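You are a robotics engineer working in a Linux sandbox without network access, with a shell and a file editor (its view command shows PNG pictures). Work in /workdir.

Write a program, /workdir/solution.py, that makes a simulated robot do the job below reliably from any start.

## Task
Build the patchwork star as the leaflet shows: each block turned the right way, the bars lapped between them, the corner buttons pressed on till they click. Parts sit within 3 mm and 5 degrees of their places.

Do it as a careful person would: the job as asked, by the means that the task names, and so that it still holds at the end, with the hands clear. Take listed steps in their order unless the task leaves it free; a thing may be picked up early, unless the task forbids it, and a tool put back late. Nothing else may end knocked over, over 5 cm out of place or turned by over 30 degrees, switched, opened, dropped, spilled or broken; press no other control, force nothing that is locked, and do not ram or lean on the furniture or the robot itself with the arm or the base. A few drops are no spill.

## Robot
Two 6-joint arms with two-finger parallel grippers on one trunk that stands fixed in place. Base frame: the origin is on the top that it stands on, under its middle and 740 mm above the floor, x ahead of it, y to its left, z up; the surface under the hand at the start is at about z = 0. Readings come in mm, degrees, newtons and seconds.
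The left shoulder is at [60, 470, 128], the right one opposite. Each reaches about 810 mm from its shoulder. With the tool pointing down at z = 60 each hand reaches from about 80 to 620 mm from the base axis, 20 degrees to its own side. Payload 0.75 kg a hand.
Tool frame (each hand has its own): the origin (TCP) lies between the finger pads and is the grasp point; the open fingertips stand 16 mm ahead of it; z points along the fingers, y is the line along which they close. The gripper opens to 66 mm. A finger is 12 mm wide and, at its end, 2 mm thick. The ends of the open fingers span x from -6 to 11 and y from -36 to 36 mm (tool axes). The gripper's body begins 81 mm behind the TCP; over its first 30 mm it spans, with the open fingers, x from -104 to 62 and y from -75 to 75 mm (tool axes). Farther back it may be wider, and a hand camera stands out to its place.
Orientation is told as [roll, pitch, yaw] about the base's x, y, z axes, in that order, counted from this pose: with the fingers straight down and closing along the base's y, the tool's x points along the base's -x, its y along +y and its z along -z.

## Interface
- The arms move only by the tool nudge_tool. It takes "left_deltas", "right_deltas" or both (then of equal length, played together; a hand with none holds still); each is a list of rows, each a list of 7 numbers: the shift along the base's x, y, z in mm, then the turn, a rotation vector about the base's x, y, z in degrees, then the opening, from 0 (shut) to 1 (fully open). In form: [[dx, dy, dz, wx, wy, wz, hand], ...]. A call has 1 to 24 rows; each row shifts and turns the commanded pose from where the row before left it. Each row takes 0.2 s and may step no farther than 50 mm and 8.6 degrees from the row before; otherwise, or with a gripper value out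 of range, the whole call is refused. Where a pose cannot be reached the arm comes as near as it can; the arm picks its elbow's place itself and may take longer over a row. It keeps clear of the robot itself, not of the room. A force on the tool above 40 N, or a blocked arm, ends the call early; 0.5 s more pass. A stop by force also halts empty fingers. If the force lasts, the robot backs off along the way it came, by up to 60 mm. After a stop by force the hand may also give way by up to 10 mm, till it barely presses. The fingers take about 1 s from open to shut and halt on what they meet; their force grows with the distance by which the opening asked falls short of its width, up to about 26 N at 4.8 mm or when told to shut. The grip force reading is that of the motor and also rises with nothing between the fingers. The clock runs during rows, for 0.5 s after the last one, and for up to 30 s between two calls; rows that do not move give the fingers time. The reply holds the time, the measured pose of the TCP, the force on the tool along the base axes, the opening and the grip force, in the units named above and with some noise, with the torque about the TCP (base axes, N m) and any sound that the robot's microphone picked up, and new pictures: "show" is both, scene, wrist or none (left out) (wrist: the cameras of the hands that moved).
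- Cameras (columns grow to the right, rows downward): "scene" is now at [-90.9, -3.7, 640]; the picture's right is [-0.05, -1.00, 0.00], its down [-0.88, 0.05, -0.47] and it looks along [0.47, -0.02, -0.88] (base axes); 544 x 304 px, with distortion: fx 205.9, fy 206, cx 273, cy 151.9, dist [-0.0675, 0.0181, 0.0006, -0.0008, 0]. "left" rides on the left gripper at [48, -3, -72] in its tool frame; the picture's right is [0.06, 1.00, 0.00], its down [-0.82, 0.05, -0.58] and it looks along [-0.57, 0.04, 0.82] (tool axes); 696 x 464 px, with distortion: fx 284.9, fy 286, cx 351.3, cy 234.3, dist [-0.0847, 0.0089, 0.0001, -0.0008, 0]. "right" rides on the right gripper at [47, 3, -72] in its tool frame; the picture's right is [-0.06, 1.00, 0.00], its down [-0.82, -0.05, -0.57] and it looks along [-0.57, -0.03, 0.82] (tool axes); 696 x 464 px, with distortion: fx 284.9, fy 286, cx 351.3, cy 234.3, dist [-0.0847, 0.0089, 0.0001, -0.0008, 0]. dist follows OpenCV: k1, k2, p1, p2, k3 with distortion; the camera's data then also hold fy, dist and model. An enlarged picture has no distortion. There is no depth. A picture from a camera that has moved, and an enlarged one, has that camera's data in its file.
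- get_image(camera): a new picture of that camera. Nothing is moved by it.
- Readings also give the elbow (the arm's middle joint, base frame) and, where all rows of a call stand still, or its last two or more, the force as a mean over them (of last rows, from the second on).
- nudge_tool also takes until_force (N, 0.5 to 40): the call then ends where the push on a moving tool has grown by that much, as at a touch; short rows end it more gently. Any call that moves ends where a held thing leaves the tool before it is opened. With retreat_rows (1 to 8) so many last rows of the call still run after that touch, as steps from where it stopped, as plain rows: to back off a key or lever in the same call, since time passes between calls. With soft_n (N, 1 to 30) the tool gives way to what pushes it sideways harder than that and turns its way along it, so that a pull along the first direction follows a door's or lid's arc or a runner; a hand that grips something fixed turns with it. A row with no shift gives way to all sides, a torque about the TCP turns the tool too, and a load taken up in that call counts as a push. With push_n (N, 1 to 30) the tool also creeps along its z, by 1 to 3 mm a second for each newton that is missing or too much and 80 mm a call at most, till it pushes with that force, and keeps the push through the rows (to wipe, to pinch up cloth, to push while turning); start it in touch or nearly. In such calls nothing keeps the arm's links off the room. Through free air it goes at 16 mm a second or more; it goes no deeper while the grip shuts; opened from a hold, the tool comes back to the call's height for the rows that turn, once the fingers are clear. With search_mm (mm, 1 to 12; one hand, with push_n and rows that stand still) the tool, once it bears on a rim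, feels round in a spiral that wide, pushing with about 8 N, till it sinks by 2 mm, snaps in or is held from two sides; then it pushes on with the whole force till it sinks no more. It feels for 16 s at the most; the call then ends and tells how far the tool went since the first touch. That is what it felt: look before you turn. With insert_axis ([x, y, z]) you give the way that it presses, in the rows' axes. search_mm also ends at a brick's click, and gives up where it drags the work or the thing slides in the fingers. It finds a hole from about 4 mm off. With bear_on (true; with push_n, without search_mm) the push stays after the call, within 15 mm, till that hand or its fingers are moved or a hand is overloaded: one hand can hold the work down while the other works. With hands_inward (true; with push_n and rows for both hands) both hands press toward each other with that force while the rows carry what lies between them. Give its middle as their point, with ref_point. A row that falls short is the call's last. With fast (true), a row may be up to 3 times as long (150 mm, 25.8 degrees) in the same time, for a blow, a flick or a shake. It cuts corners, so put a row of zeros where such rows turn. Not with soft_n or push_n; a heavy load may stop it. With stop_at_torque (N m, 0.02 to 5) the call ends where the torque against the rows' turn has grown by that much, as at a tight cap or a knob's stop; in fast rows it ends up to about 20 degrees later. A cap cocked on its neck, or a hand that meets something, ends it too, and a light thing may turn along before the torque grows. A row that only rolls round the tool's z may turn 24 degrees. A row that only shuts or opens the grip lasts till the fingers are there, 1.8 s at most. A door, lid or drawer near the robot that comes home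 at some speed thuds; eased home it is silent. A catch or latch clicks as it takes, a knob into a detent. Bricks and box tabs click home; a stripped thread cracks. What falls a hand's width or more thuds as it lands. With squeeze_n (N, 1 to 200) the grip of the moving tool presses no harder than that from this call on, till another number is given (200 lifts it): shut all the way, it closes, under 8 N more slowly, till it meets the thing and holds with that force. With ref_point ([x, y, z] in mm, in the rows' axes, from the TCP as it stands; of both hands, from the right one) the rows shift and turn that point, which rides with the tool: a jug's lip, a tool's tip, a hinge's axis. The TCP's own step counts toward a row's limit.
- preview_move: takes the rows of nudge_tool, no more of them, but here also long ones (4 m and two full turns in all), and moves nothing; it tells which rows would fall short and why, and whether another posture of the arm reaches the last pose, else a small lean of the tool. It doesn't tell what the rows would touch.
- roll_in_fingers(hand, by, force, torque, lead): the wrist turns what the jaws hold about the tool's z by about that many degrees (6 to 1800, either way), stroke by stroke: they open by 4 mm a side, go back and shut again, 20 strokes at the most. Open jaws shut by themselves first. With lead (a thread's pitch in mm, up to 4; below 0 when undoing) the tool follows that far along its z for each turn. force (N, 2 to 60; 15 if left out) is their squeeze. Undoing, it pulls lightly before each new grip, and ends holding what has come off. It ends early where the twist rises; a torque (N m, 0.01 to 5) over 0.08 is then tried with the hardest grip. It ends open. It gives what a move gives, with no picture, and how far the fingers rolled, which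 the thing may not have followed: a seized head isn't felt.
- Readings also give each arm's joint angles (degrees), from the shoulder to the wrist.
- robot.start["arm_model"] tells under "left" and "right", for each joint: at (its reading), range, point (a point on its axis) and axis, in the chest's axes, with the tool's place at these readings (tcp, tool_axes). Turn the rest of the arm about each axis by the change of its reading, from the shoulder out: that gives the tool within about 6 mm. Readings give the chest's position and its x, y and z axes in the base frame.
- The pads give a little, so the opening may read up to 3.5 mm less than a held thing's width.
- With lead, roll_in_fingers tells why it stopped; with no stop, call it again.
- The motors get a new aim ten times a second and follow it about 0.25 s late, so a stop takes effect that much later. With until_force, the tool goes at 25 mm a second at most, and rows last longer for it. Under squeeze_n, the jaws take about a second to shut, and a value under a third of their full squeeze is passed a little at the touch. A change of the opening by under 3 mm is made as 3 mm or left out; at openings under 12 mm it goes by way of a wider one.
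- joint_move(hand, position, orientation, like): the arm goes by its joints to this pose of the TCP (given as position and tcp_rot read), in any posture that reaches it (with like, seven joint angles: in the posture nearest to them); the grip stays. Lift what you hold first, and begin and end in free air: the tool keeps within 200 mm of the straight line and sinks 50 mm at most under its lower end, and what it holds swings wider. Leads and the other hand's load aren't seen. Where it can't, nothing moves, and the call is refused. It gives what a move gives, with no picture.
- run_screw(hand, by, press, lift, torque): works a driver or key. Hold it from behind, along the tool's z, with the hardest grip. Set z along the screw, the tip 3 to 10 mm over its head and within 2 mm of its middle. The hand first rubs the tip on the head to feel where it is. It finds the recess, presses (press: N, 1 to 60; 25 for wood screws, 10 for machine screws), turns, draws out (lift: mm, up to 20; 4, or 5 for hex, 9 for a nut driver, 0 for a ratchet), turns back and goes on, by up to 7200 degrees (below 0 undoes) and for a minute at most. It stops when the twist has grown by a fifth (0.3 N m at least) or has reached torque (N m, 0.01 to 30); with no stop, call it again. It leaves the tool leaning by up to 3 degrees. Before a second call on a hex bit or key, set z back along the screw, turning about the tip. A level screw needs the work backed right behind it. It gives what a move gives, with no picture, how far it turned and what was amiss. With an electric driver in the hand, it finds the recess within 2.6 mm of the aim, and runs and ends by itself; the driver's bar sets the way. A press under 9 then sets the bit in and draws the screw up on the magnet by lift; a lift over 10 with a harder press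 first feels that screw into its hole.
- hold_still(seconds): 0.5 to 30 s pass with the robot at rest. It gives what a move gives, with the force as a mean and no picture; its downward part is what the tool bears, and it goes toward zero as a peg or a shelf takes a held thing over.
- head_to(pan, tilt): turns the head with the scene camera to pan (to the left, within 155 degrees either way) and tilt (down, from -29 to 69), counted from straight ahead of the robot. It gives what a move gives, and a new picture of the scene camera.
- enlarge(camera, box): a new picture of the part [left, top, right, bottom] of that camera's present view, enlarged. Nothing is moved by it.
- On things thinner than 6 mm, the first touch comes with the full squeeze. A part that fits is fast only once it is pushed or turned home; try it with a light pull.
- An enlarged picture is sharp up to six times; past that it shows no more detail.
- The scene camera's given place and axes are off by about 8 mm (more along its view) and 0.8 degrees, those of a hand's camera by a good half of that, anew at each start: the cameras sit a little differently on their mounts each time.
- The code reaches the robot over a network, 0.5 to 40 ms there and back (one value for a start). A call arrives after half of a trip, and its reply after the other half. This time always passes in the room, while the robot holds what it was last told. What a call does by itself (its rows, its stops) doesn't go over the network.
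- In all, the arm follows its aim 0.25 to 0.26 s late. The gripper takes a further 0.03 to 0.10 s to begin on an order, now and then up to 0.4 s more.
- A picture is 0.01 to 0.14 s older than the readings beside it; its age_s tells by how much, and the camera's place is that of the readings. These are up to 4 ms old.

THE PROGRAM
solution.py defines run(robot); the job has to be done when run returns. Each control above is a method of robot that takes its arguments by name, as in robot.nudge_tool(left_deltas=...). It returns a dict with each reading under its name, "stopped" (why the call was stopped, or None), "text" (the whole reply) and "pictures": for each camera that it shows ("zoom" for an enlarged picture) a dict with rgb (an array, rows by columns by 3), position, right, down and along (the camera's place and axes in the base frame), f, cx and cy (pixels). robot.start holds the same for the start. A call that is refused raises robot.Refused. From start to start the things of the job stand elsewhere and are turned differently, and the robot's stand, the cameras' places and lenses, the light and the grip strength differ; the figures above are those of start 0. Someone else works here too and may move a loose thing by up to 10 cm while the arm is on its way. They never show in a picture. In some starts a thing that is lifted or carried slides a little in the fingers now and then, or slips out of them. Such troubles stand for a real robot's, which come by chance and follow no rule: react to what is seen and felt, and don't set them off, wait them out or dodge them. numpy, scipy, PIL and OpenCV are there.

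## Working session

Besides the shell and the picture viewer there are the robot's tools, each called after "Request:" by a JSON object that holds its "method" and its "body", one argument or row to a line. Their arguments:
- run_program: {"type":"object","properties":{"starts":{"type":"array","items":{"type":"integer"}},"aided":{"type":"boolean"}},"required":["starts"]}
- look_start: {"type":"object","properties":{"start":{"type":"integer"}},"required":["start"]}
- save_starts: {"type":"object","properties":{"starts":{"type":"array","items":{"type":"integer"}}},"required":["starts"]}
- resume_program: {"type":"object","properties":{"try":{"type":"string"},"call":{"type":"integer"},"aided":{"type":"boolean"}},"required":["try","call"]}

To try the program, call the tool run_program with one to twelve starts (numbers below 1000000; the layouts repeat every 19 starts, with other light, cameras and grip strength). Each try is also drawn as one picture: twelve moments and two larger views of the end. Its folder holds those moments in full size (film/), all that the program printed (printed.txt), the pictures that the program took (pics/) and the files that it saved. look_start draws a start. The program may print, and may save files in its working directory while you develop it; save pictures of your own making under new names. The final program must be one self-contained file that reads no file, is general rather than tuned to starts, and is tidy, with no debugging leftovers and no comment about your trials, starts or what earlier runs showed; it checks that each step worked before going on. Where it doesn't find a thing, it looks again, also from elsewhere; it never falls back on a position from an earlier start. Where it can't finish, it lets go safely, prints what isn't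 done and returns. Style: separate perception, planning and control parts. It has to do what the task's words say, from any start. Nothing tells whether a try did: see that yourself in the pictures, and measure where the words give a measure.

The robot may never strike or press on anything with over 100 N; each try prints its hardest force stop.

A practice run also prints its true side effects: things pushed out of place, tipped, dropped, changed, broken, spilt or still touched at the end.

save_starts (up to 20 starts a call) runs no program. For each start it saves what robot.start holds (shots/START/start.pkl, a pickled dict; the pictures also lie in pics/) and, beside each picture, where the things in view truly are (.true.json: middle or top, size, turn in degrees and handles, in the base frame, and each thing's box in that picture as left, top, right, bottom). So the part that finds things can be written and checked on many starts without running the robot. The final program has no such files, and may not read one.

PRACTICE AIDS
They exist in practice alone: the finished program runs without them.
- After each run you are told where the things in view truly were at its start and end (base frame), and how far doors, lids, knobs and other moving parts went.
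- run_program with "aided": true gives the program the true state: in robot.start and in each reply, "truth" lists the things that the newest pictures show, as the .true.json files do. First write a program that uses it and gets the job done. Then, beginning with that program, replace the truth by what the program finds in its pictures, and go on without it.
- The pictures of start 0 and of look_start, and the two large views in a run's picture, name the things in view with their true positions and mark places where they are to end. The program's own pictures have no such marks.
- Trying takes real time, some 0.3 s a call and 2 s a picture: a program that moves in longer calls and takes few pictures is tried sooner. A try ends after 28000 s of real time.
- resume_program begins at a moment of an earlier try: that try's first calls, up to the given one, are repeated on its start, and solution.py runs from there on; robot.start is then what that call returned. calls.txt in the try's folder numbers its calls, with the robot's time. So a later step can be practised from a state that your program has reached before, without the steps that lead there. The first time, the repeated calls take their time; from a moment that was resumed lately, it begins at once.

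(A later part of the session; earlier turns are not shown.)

View /workdir/tmp/a.png

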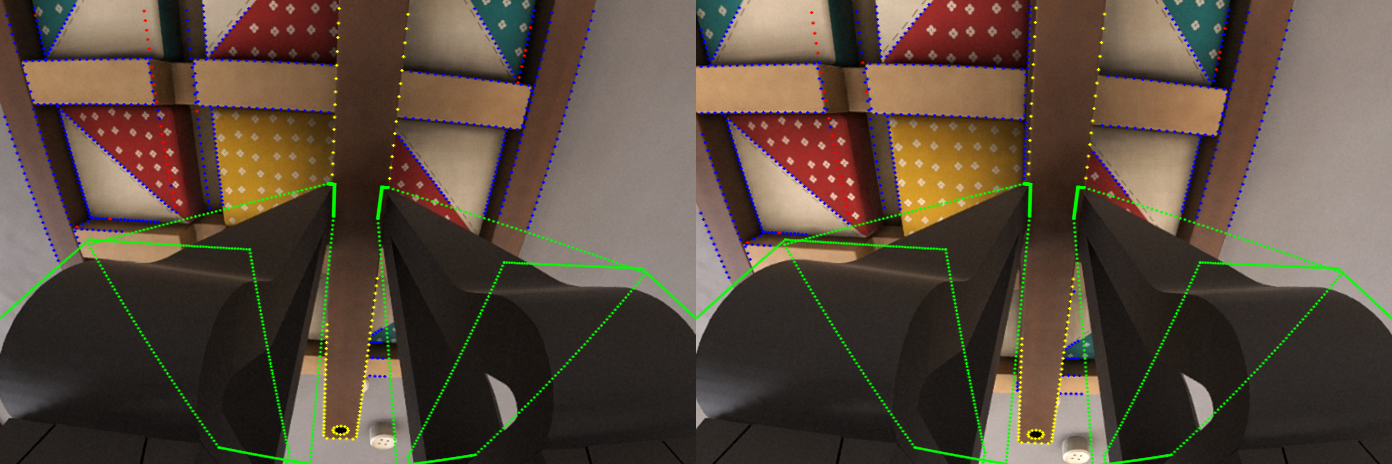

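```bash
cd /workdir && ls && wc -l src/*.py && cat dev/build.sh dev/final.sh
```

```text
dev
pics
runs
shots
solution.py
src
src_013
src_014
src_015
src_016
start0
tmp
    14 src/00_head.py
   214 src/10_geom.py
   308 src/20_models.py
   186 src/30_vision.py
   236 src/35_find.py
   148 src/36_stray.py
    79 src/37_track.py
    54 src/40_calibrate.py
   363 src/50_plan.py
   184 src/60_arm.py
   207 src/70_workshop.py
   280 src/80_handle.py
   156 src/90_job.py
  2429 total
#!/bin/bash
# development build: sources + recorder; optional argument: python to append (e.g. STAGE.update(...))
cd /workdir && (cat src/*.py dev/rec.py; echo "$1") > solution.py && python3 -c "import ast;ast.parse(open('solution.py').read())" && wc -l solution.py
#!/bin/bash
# final build: the sources without the development lines
cd /workdir && cat src/*.py | grep -v '#DBG' > solution.py && python3 -c "import ast;ast.parse(open('solution.py').read())" && wc -l solution.py && grep -nE 'dbg|keep\(|snapshot|REC|TRIED|stage\(' solution.py; awk 'length>120' solution.py | wc -l
```

```bash
cd /workdir && cat src/00_head.py src/10_geom.py src/20_models.py
```

```text
"""Builds the patchwork star: nine blocks, three light bars, four dark bars and four buttons.

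Parts of this file: geometry, models of the parts, perception, planning, control, and the job itself.
Lengths are in mm and angles in degrees; poses are 4 x 4 matrices.
"""
import functools
import itertools
from dataclasses import dataclass, field

import cv2
import numpy as np
from scipy.optimize import least_squares, linear_sum_assignment
from scipy.spatial.transform import Rotation

# ======================================================================================
# Geometry
# ======================================================================================

HANDS = ("left", "right")
UP = np.array([0.0, 0.0, 1.0])
FINGERS_DOWN = np.diag([-1.0, 1.0, -1.0])


def rotation(vector):
    return cv2.Rodrigues(np.radians(np.asarray(vector, float)))[0]


def rotation_vector(matrix):
    return Rotation.from_matrix(matrix).as_rotvec(degrees=True)


def pose(position=(0, 0, 0), matrix=None):
    result = np.eye(4)
    result[:3, 3] = position
    if matrix is not None:
        result[:3, :3] = matrix
    return result


def level_pose(x, y, z=0.0, yaw=0.0):
    return pose((x, y, z), rotation((0, 0, yaw)))


def tool_pose(position, yaw, lean):
    """Fingers down and turned by yaw; a positive lean brings the hand's camera over the fingertips."""
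    return pose(position, rotation((0, 0, yaw)) @ rotation((0, lean, 0)) @ FINGERS_DOWN)


def inverse(transform):
    back = transform[:3, :3].T
    return pose(-back @ transform[:3, 3], back)


def carry(transform, points):
    return np.asarray(points, float) @ transform[:3, :3].T + transform[:3, 3]


def twist_pose(twist):
    return pose(twist[:3], rotation(twist[3:]))


def pose_twist(transform):
    return np.r_[transform[:3, 3], rotation_vector(transform[:3, :3])]


def shifted(transform, shift):
    return pose(shift) @ transform


def unit(vector):
    return vector / np.linalg.norm(vector)


def wrap(angle, period=360.0):
    return (angle + period / 2) % period - period / 2


def yaw_of(transform):
    return float(np.degrees(np.arctan2(transform[1, 0], transform[0, 0])))


def tilt_of(transform):
    return float(np.degrees(np.arccos(np.clip(transform[2, 2], -1, 1))))


def nearest_rotation(matrix):
    left, _, right = np.linalg.svd(matrix)
    return left @ right


def camera_pose(data):
    return pose(data["position"], nearest_rotation(np.c_[data["right"], data["down"], data["along"]]))


class Kinematics:
    """Closed-form model of one arm; q holds waist, shoulder, elbow and the three wrist joints."""

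    JOINTS = [0, 1, 3, 4, 5, 6]

    def __init__(self, start, hand):
        model = start["arm_model"][hand]
        points = np.array(model["point"], float)
        self.sign = np.sign(model["axis"][0][2])
        self.shoulder = points[1] + np.round(start["chest position"])
        self.limits = np.array(model["range"], float)[self.JOINTS]
        upper = points[3] - points[1]
        self.upper = np.linalg.norm(upper)
        self.fore = np.linalg.norm(points[5] - points[3])
        self.hand = np.linalg.norm(np.array(model["tcp"]) - points[5])
        azimuth = np.radians(self.sign * model["at"][0])
        outward = upper[:2] @ [np.cos(azimuth), np.sin(azimuth)]
        self.bend = np.degrees(np.arctan2(outward, upper[2])) - model["at"][1]

    def chain(self, q):
        """Returns the elbow, the wrist's middle, the tool's pose and the six joint axes."""
        waist = rotation((0, 0, self.sign * q[0]))
        elbow = self.shoulder + self.upper * (waist @ rotation((0, q[1] + self.bend, 0)))[:, 2]
        forearm = waist @ rotation((0, q[1] + q[2], 0)) @ rotation((0, 0, self.sign * q[3]))
        wrist = elbow + self.fore * forearm[:, 2]
        tool = forearm @ rotation((0, q[4], 0)) @ rotation((0, 0, self.sign * q[5]))
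        axes = np.array([self.sign * UP, waist[:, 1], waist[:, 1],
                         self.sign * forearm[:, 2], forearm[:, 1], self.sign * tool[:, 2]])
        return elbow, wrist, pose(wrist + self.hand * tool[:, 2], tool), axes

    def forward(self, q):
        return self.chain(q)[2]

    def load(self, q):
        """Rough torque, in N m, that the arm's weight puts on each joint."""
        elbow, wrist, tool, axes = self.chain(q)
        on_wrist = 0.8 * (carry(tool, (-10, 0, -100)) - wrist)
        on_elbow = on_wrist + 1.45 * (wrist - elbow)
        on_shoulder = on_elbow + 2.2 * (elbow - self.shoulder)
        levers = np.array([on_shoulder, on_shoulder, on_elbow, on_wrist, on_wrist, on_wrist])
        return 9.81e-3 * (levers[:, 0] * axes[:, 1] - levers[:, 1] * axes[:, 0])

    def solve(self, tool):
        """Joint angles with the elbow up and the wrist bent downward, or None out of reach."""
        x, y, z = tool[:3, 3] - self.hand * tool[:3, 2] - self.shoulder
        reach = np.sqrt(x * x + y * y + z * z)
        cosine = (reach ** 2 - self.upper ** 2 - self.fore ** 2) / (2 * self.upper * self.fore)
        if abs(cosine) >= 1:
            return None
        knee = np.arccos(cosine)
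        upper = np.arctan2(np.hypot(x, y), z) - np.arctan2(self.fore * np.sin(knee), self.upper + self.fore * cosine)
        azimuth, upper, knee = np.degrees([np.arctan2(y, x), upper, knee])
        w = (rotation((0, 0, azimuth)) @ rotation((0, upper + knee, 0))).T @ tool[:3, :3]
        roll, pitch, spin = np.degrees([np.arctan2(w[1, 2], w[0, 2]), np.arccos(np.clip(w[2, 2], -1, 1)),
                                        np.arctan2(w[2, 1], -w[2, 0])])
        return np.array([self.sign * azimuth, upper - self.bend, knee + self.bend,
                         self.sign * roll, pitch, self.sign * spin])

    def jacobian(self, q, point):
        """Shift of a point that rides on the tool, and the tool's turn, for one degree of each joint."""
        elbow, wrist, _, axes = self.chain(q)
        levers = point - np.array([self.shoulder, self.shoulder, elbow, wrist, wrist, wrist])
        return np.c_[np.radians(np.cross(axes, levers)), axes].T

    def margin(self, q):
        """Degrees left to the nearest joint limit, stretched elbow or straight wrist."""
        if q is None:
            return -np.inf
        return min((q - self.limits[:, 0]).min(), (self.limits[:, 1] - q).min(),
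                   q[2] - self.bend - 12, q[4] - 10, 100 - abs(q[3]))

    def read(self, reply, hand):
        """Joint angles, finer than their own readings, from all readings of the arm together."""
        angles = np.array(reply[hand + "_joint angles"], float)[self.JOINTS]
        turn = Rotation.from_euler("xyz", reply[hand + "_tcp_rot"], degrees=True).as_matrix() @ FINGERS_DOWN

        def misfit(q):
            elbow, _, tool, _ = self.chain(q)
            return np.r_[tool[:3, 3] - reply[hand + "_position"], 0.7 * (elbow - reply[hand + "_elbow"]),
                         2 * rotation_vector(tool[:3, :3] @ turn.T), 2 * (q - angles)]

        here = misfit(angles)
        slopes = np.array([misfit(angles + step) - here for step in np.eye(6) * 0.01]).T / 0.01
        return angles - np.linalg.lstsq(slopes, here, rcond=None)[0]

    def route(self, q_from, q_to, fractions):
        """Joint angles on a way that swings the wrist round the shoulder and keeps a held thing level."""
        ends = [self.chain(q) for q in (q_from, q_to)]
        polar = [np.array([np.hypot(*(wrist - self.shoulder)[:2]), np.radians(self.sign * q[0]), wrist[2]])
                 for (_, wrist, _, _), q in zip(ends, (q_from, q_to))]
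        first, last = (tool[:3, :3] for _, _, tool, _ in ends)
        rough = self.sign * ((q_to[0] - q_from[0]) - (q_to[5] - q_from[5]))
        exact = np.degrees(np.arctan2(last[1, 1], last[0, 1]) - np.arctan2(first[1, 1], first[0, 1]))
        yaw = rough + wrap(exact - rough)
        rest = rotation_vector(first.T @ rotation((0, 0, -yaw)) @ last)
        way = []
        for t in fractions:
            radius, azimuth, height = polar[0] + t * (polar[1] - polar[0])
            turn = rotation((0, 0, yaw * t)) @ first @ rotation(rest * t)
            wrist = np.r_[self.shoulder[:2] + radius * np.array([np.cos(azimuth), np.sin(azimuth)]), height]
            way.append(self.solve(pose(wrist + self.hand * turn[:, 2], turn)))
        return way


class ArmModel:
    """Where one hand and its camera truly are for given joint readings.

    errors holds six joint offsets, six joint flexes per N m of load, and the twist of the camera's mount.
    """

    SPREAD = np.array([3] * 6 + [0.01, 0.1, 0.3, 0.7, 0.5, 0.3] + [4, 4, 7, 0.4, 0.4, 0.4])

    def __init__(self, start, hand):
        self.kinematics = Kinematics(start, hand)
        rated_tool = self.kinematics.forward(self.kinematics.read(start, hand))
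        self.rated_mount = inverse(rated_tool) @ camera_pose(start["pictures"][hand])
        self.errors = np.zeros(len(self.SPREAD))

    @property
    def mount(self):
        return self.rated_mount @ twist_pose(self.errors[12:])

    def true_angles(self, q):
        return q + self.errors[:6] + self.errors[6:12] * self.kinematics.load(q + self.errors[:6])

    def readings(self, angles):
        """The joint readings at which the joints truly stand at these angles."""
        q = angles - self.errors[:6]
        for _ in range(2):
            q = q + angles - self.true_angles(q)
        return q

    def tool(self, q):
        return self.kinematics.forward(self.true_angles(q))

# ======================================================================================
# Models of the parts and of the finished star
# ======================================================================================

PITCH = 71.0
PLATE = 12.0
STUD_HALF, STUD = 10.0, 8.0
BLOCK_HALF, BLOCK_HEIGHT = 27.0, 18.0
BAR_HALF_LENGTH, BAR_HALF_WIDTH, BAR_HEIGHT, LAP = 114.5, 8.0, 28.0, 14.0
BUTTON_RADIUS, BUTTON_HEIGHT, BUTTON_HOLES, CHAMFER = 12.0, 14.0, 4.2, 1.5
PIN_RADIUS, HOLE_RADIUS = 2.9, 3.6
SHORT_PIN_TOP, TALL_PIN_TOP = PLATE + 11.5, PLATE + 36.5
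RIM = 1.5 * PITCH
GRAZING = 0.13


def lattice(xs, ys, zs):
    return np.stack(np.meshgrid(xs, ys, zs, indexing="ij"), axis=-1).reshape(-1, 3).astype(float)


class Shape:
    """A union of boxes and upright cylinders, with sample points along its edges and markings.

    A box is (low corner, high corner), a cylinder (x, y, radius, bottom, top), a ring (x, y, radius, z)
    and a line (one end, other end). Outer edges are rounded with the given radius.
    """

    def __init__(self, boxes=(), cylinders=(), rings=(), lines=(), rounding=0.0, step=3.0):
        self.boxes = np.array(boxes, float).reshape(-1, 2, 3)
        self.cylinders = np.array(cylinders, float).reshape(-1, 5)
        self.rounding, self.colours = rounding, 0
        self.hulls = np.array([lattice(*box.T) for box in self.boxes] + [
            lattice((x - r, x + r), (y - r, y + r), (bottom, top)) for x, y, r, bottom, top in self.cylinders])
        self.low, self.high = self.hulls.min((0, 1)), self.hulls.max((0, 1))
        edges = [edge for box in self.boxes for edge in self._box_edges(box, step)]
        for x, y, radius, bottom, top in self.cylinders:
            edges += self._circle(x, y, radius, top, UP, step) + self._circle(x, y, radius, bottom, -UP, step)
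        for x, y, radius, z in rings:
            edges += self._circle(x, y, radius, z, 0 * UP, step)
        for first, last in np.array(lines, float).reshape(-1, 2, 3):
            length = np.linalg.norm(last - first)
            edges += [(point, (last - first) / length, 0 * UP, 0 * UP)
                      for point in np.linspace(first, last, int(length / step))]
        self.points, self.tangents, self.faces_a, self.faces_b = np.array(edges).transpose(1, 0, 2)

    def _box_edges(self, box, step):
        for axis in range(3):
            along, a, b = np.roll(np.eye(3), -axis, axis=0)
            count = max(1, int(np.ptp(box[:, axis]) / step))
            places = box[0, axis] + (np.arange(count) + 0.5) / count * np.ptp(box[:, axis])
            for i, j in itertools.product((0, 1), repeat=2):
                points = places[:, None] * along + a * box[i] + b * box[j]
                filled = sum(self._in_boxes(points + 0.05 * (u * a + v * b)).astype(int)
                             for u in (-1, 1) for v in (-1, 1))
                for point in points[filled == 1]:
                    yield point, along, (2 * i - 1) * a, (2 * j - 1) * b

    @staticmethod
    def _circle(x, y, radius, z, face, step):
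        angles = np.linspace(0, 2 * np.pi, max(12, int(2 * np.pi * radius / step)), endpoint=False)
        spokes = np.c_[np.cos(angles), np.sin(angles), 0 * angles]
        return [(radius * spoke + (x, y, z), np.cross(UP, spoke), abs(face[2]) * spoke, face) for spoke in spokes]

    def _in_boxes(self, points):
        return ((points[:, None] > self.boxes[:, 0]) & (points[:, None] < self.boxes[:, 1])).all(2).any(1)

    def outline(self, eye):
        """Points of the edges that face the eye, where they appear from there, and their tangents."""
        sight = (eye - self.points) / np.linalg.norm(eye - self.points, axis=1, keepdims=True)
        a, b = ((sight * faces).sum(1, keepdims=True) for faces in (self.faces_a, self.faces_b))
        bulge = np.where(np.minimum(a, b) < GRAZING, abs(b) * self.faces_a + abs(a) * self.faces_b, self.faces_a + self.faces_b)
        bulge /= np.linalg.norm(bulge, axis=1, keepdims=True) + 1e-9
        clear = (np.maximum(a, b)[:, 0] > GRAZING) | ~self.faces_a.any(1)
        points = [(self.points + self.rounding * (bulge - self.faces_a - self.faces_b))[clear]]
        sharp, tangents = [self.points[clear]], [self.tangents[clear]]
        for x, y, radius, bottom, top in self.cylinders:
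            toward = eye[:2] - (x, y)
            opening = np.arccos(min(1.0, radius / (np.linalg.norm(toward) + 1e-9)))
            heights = np.linspace(bottom, top, 8)[1:-1, None] * UP
            for angle in np.arctan2(toward[1], toward[0]) + np.array([-opening, opening]):
                flank = heights + (x + radius * np.cos(angle), y + radius * np.sin(angle), 0)
                points, sharp, tangents = points + [flank], sharp + [flank], tangents + [np.tile(UP, (6, 1))]
        facing = ~self.hides(eye, np.vstack(sharp))
        return np.vstack(points)[facing], np.vstack(tangents)[facing]

    def hides(self, eye, points, shrink=0.1):
        """Tells for each point whether the shape stands between it and the eye."""
        rays = points - eye
        rays = np.where(abs(rays) < 1e-9, 1e-9, rays)
        hidden = np.zeros(len(points), bool)
        for low, high in self.boxes:
            a, b = (low + shrink - eye) / rays, (high - shrink - eye) / rays
            enter, leave = np.minimum(a, b).max(1), np.maximum(a, b).min(1)
            hidden |= (enter < leave) & (enter < 1) & (leave > 0)
        for x, y, radius, bottom, top in self.cylinders:
            origin = eye[:2] - (x, y)
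            square, linear = (rays[:, :2] ** 2).sum(1), rays[:, :2] @ origin
            root = np.sqrt(np.maximum(linear ** 2 - square * (origin @ origin - (radius - shrink) ** 2), 0))
            a, b = (bottom + shrink - eye[2]) / rays[:, 2], (top - shrink - eye[2]) / rays[:, 2]
            enter = np.maximum((-linear - root) / square, np.minimum(a, b))
            leave = np.minimum((-linear + root) / square, np.maximum(a, b))
            hidden |= (enter < leave) & (enter < 1) & (leave > 0)
        return hidden

    def distance(self, points):
        """Distance of each point from the shape; below zero inside."""
        excess = [np.maximum(low - points, points - high) for low, high in self.boxes]
        excess += [np.c_[np.linalg.norm(points[:, :2] - (x, y), axis=1) - radius,
                         np.maximum(bottom - points[:, 2], points[:, 2] - top)]
                   for x, y, radius, bottom, top in self.cylinders]
        return np.min([np.linalg.norm(np.maximum(e, 0), axis=1) + np.minimum(e.max(1), 0) for e in excess], axis=0)


def clearance(points, bodies, enough=12.0):
    """The least distance from the points to the bodies, up to what is enough."""
    least = enough
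    for shape, where in bodies:
        local = (points - where[:3, 3]) @ where[:3, :3]
        near = ((local > shape.low - least) & (local < shape.high + least)).all(1)
        if near.any():
            least = min(least, shape.distance(local[near]).min())
        if least < 0:
            break
    return least


def slab(x, y, half_x, half_y, bottom, top):
    return (x - half_x, y - half_y, bottom), (x + half_x, y + half_y, top)


def bar_boxes(y, bottom, notches_up):
    beam, teeth = (bottom, bottom + LAP) if notches_up else (bottom + LAP, bottom)
    return ([slab(0, y, BAR_HALF_LENGTH, BAR_HALF_WIDTH, beam, beam + LAP)]
            + [slab(i * PITCH, y, BLOCK_HALF, BAR_HALF_WIDTH, teeth, teeth + LAP) for i in (-1, 0, 1)])


def board_shape():
    """The board's fixed bar runs along its x axis, on its +y side."""
    studs = [slab(i * PITCH, j * PITCH, STUD_HALF, STUD_HALF, PLATE, PLATE + STUD)
             for i in (-1, 0, 1) for j in (-1, 0, 1)]
    pins = [(i * RIM, j * PITCH / 2, PIN_RADIUS, PLATE - 1, SHORT_PIN_TOP) for i in (-1, 1) for j in (-1, 1)]
    pins += [(i * RIM, j * RIM, PIN_RADIUS, PLATE - 1 + LAP * (j > 0), TALL_PIN_TOP) for i in (-1, 1) for j in (-1, 1)]
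    return Shape([slab(0, 0, 122, 122, 3, PLATE)] + studs + bar_boxes(RIM, PLATE, True), pins, rounding=0.7)


def block_shape(split):
    """The coloured half of a split block points to its corner at +x, +y."""
    end, socket = BLOCK_HALF - 3, STUD_HALF * np.array([(1, 1, 0), (-1, 1, 0), (-1, -1, 0), (1, -1, 0)])
    seam = [((-end, end, BLOCK_HEIGHT), (end, -end, BLOCK_HEIGHT))] * split
    return Shape([slab(0, 0, BLOCK_HALF, BLOCK_HALF, 0, BLOCK_HEIGHT)], rounding=2.2, step=2.0,
                 lines=seam + list(zip(socket, np.roll(socket, 1, axis=0))))


def bar_shape(notches_up):
    holes = [(i * RIM, 0, HOLE_RADIUS, LAP if notches_up else BAR_HEIGHT) for i in (-1, 1)]
    return Shape(bar_boxes(0, 0, notches_up), rings=holes, rounding=0.8)


def button_shape():
    return Shape(cylinders=[(0, 0, BUTTON_RADIUS, 0.5, BUTTON_HEIGHT - CHAMFER)],
                 rings=[(0, 0, BUTTON_RADIUS - CHAMFER, BUTTON_HEIGHT), (0, 0, PIN_RADIUS, 0.5)], step=1.5)


# Colours as (log red/green, log blue/green, log brightness) against the grey table, with their tolerances.
COLOURS = {
    "grey": ((0.0, 0.0, -0.15), (0.035, 0.04, 0.22)),
    "black": ((0.0, 0.0, -1.15), (0.05, 0.06, 0.3)),
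    "white": ((0.0, -0.02, 0.36), (0.035, 0.04, 0.1)),
    "cream": ((0.04, -0.1, 0.36), (0.035, 0.05, 0.16)),
    "board": ((0.11, -0.23, 0.22), (0.035, 0.045, 0.3)),
    "light": ((0.18, -0.31, 0.0), (0.035, 0.045, 0.3)),
    "dark": ((0.3, -0.25, -0.7), (0.07, 0.07, 0.28)),
    "red": ((0.8, -0.06, -0.5), (0.22, 0.06, 0.35)),
    "teal": ((-0.65, 0.0, -0.4), (0.22, 0.06, 0.35)),
    "yellow": ((0.21, -0.9, -0.15), (0.05, 0.2, 0.35)),
}
PALE = ("white", "cream")


def colour_bits(*names):
    return sum(1 << list(COLOURS).index(name) for name in set(names))


class Kind:
    """A sort of part: its shape, the turn after which it looks the same, and the colours it shows.

    probes are points inside it, paint the colours that show there, and halo points on the table around it.
    """

    def __init__(self, name, family, shape, half_size, height, symmetry, colours):
        self.name, self.family, self.shape, self.symmetry = name, family, shape, symmetry
        self.half_size, self.width, self.height = np.array(half_size, float), 2 * half_size[1], height
        self.pieces, self.middle = [(shape, np.eye(4))], height / 2 * UP
        self.colours = shape.colours = colour_bits(*colours)
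        xs, ys = (np.linspace(3 - half, half - 3, int(np.clip(half / 2.7, 2, 14 if family == "bar" else 8)))
                  for half in half_size)
        probes = lattice(xs, ys, (4, LAP - 1, LAP + 1, height - 1) if family == "bar" else (4, height - 2))
        in_socket = (abs(probes) < (STUD_HALF + 1, STUD_HALF + 1, STUD)).all(1) & (family == "block")
        self.probes = probes[(shape.distance(probes) < 0) & ~in_socket]
        self.paint = np.full(len(self.probes), self.colours)
        if symmetry == 360:
            top, across = self.probes[:, 2] > height / 2, self.probes[:, :2].sum(1)
            self.paint[top & (across > 3)] = colour_bits(colours[0])
            self.paint[top & (across < -3)] = colour_bits(*PALE)
        if family == "bar":
            self.paint[self.probes[:, 2] < height - 2] |= colour_bits("dark")
        if family == "board":
            self.paint[(abs(self.probes[:, :2]) < RIM).all(1)] = ~colour_bits("grey", "black")
        around = lattice(*(np.linspace(-half - 10, half + 10, int(np.clip(half / 5, 4, 12))) for half in half_size), [0])
        self.halo = around[(abs(around[:, :2]) > self.half_size + 9).any(1)]


BLOCK_SIZE, BAR_SIZE = (BLOCK_HALF, BLOCK_HALF), (BAR_HALF_LENGTH, BAR_HALF_WIDTH)
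TEAL = Kind("teal block", "block", block_shape(True), BLOCK_SIZE, BLOCK_HEIGHT, 360, ("teal", *PALE))
RED = Kind("red block", "block", block_shape(True), BLOCK_SIZE, BLOCK_HEIGHT, 360, ("red", *PALE))
YELLOW = Kind("yellow block", "block", block_shape(False), BLOCK_SIZE, BLOCK_HEIGHT, 90, ("yellow",))
LIGHT = Kind("light bar", "bar", bar_shape(True), BAR_SIZE, BAR_HEIGHT, 180, ("light",))
DARK = Kind("dark bar", "bar", bar_shape(False), BAR_SIZE, BAR_HEIGHT, 180, ("dark",))
BUTTON = Kind("button", "button", button_shape(), (BUTTON_RADIUS, BUTTON_RADIUS), BUTTON_HEIGHT, 1, PALE)
BOARD = Kind("board", "board", board_shape(), (122, 122), PLATE, 90, ("board", "light", "dark"))
TABLE = Shape([((-200, -900, -100), (800, 900, 0))], step=1000), np.eye(4)
ROBOT_FEET = Shape(cylinders=[(0, 0, 45, 0, 400), (60, 470, 105, 0, 150), (60, -470, 105, 0, 150)], step=100), np.eye(4)


@dataclass(eq=False)
class Slot:
    """A place of the finished star: the leaflet's step that fills it, and its pose on the board.

    catches are the heights over its seat at which the part meets the stud, pins, blocks or bars that guide it.
    """

    step: int
    kind: Kind
    local: np.ndarray
    catches: tuple
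    filled: bool = False


def star_slots():
    """The star of the leaflet: teal corners pointing outward, and a red pinwheel round a yellow middle."""
    tall, short = TALL_PIN_TOP - PLATE, SHORT_PIN_TOP - PLATE
    slots = [Slot(2, YELLOW, level_pose(0, 0, PLATE), (STUD,)),
             Slot(3, LIGHT, level_pose(0, -RIM, PLATE), (tall, BLOCK_HEIGHT))]
    for quarter in (level_pose(0, 0, 0, yaw) for yaw in (0, 90, 180, 270)):
        slots += [Slot(2, TEAL, quarter @ level_pose(PITCH, PITCH, PLATE), (STUD,)),
                  Slot(2, RED, quarter @ level_pose(0, PITCH, PLATE, -90), (STUD,)),
                  Slot(5, BUTTON, quarter @ level_pose(RIM, RIM, PLATE + BAR_HEIGHT), (tall - BAR_HEIGHT,))]
    for side in (-1, 1):
        slots += [Slot(3, LIGHT, level_pose(0, side * PITCH / 2, PLATE), (BLOCK_HEIGHT, short)),
                  Slot(4, DARK, level_pose(side * PITCH / 2, 0, PLATE, 90), (BAR_HEIGHT, BLOCK_HEIGHT, LAP)),
                  Slot(4, DARK, level_pose(side * RIM, 0, PLATE, 90), (BAR_HEIGHT, tall - LAP, LAP))]
    return sorted(slots, key=lambda slot: slot.step)


@dataclass(eq=False)
class Part:
    """A loose part. A stray does not stand upright on the table; a doubted one may not lie where it seems to."""

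    kind: Kind
    place: np.ndarray
    stray: bool = False
    doubted: bool = False

    @property
    def middle(self):
        return carry(self.place, self.kind.middle)


@dataclass
class World:
    """What is known of the table: the board, its slots, the loose parts and what stands in the way."""

    board: np.ndarray = None
    slots: list = field(default_factory=star_slots)
    parts: list = field(default_factory=list)
    fixtures: list = field(default_factory=list)

    def assembly(self):
        """The board and the parts that sit on it, each as (shape, pose on the board)."""
        return [(BOARD.shape, np.eye(4))] + [(slot.kind.shape, slot.local) for slot in self.slots if slot.filled]

    def bodies(self, without=None):
        """Everything on the table as (shape, pose)."""
        built = [] if self.board is None else [(shape, self.board @ local) for shape, local in self.assembly()]
        return built + self.fixtures + [(part.kind.shape, part.place) for part in self.parts if part is not without]

    def open_slots(self):
        return [slot for slot in self.slots if not slot.filled]

    def strays(self):
        """The parts that have fallen, the topmost first."""
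        return sorted((part for part in self.parts if part.stray), key=lambda part: -part.middle[2])

    def missing(self):
        """The kinds of the parts that are neither in their slots nor known to lie about."""
        kinds = [slot.kind for slot in self.open_slots()]
        for part in self.parts:
            kinds.remove(part.kind)
        return kinds

    def next_slots(self):
        """The open slots of the leaflet's first unfinished step."""
        return [slot for slot in self.open_slots() if slot.step == self.open_slots()[0].step]

    def next_parts(self):
        """The loose parts that those slots take."""
        return [part for part in self.parts if any(part.kind is slot.kind for slot in self.next_slots())]
```

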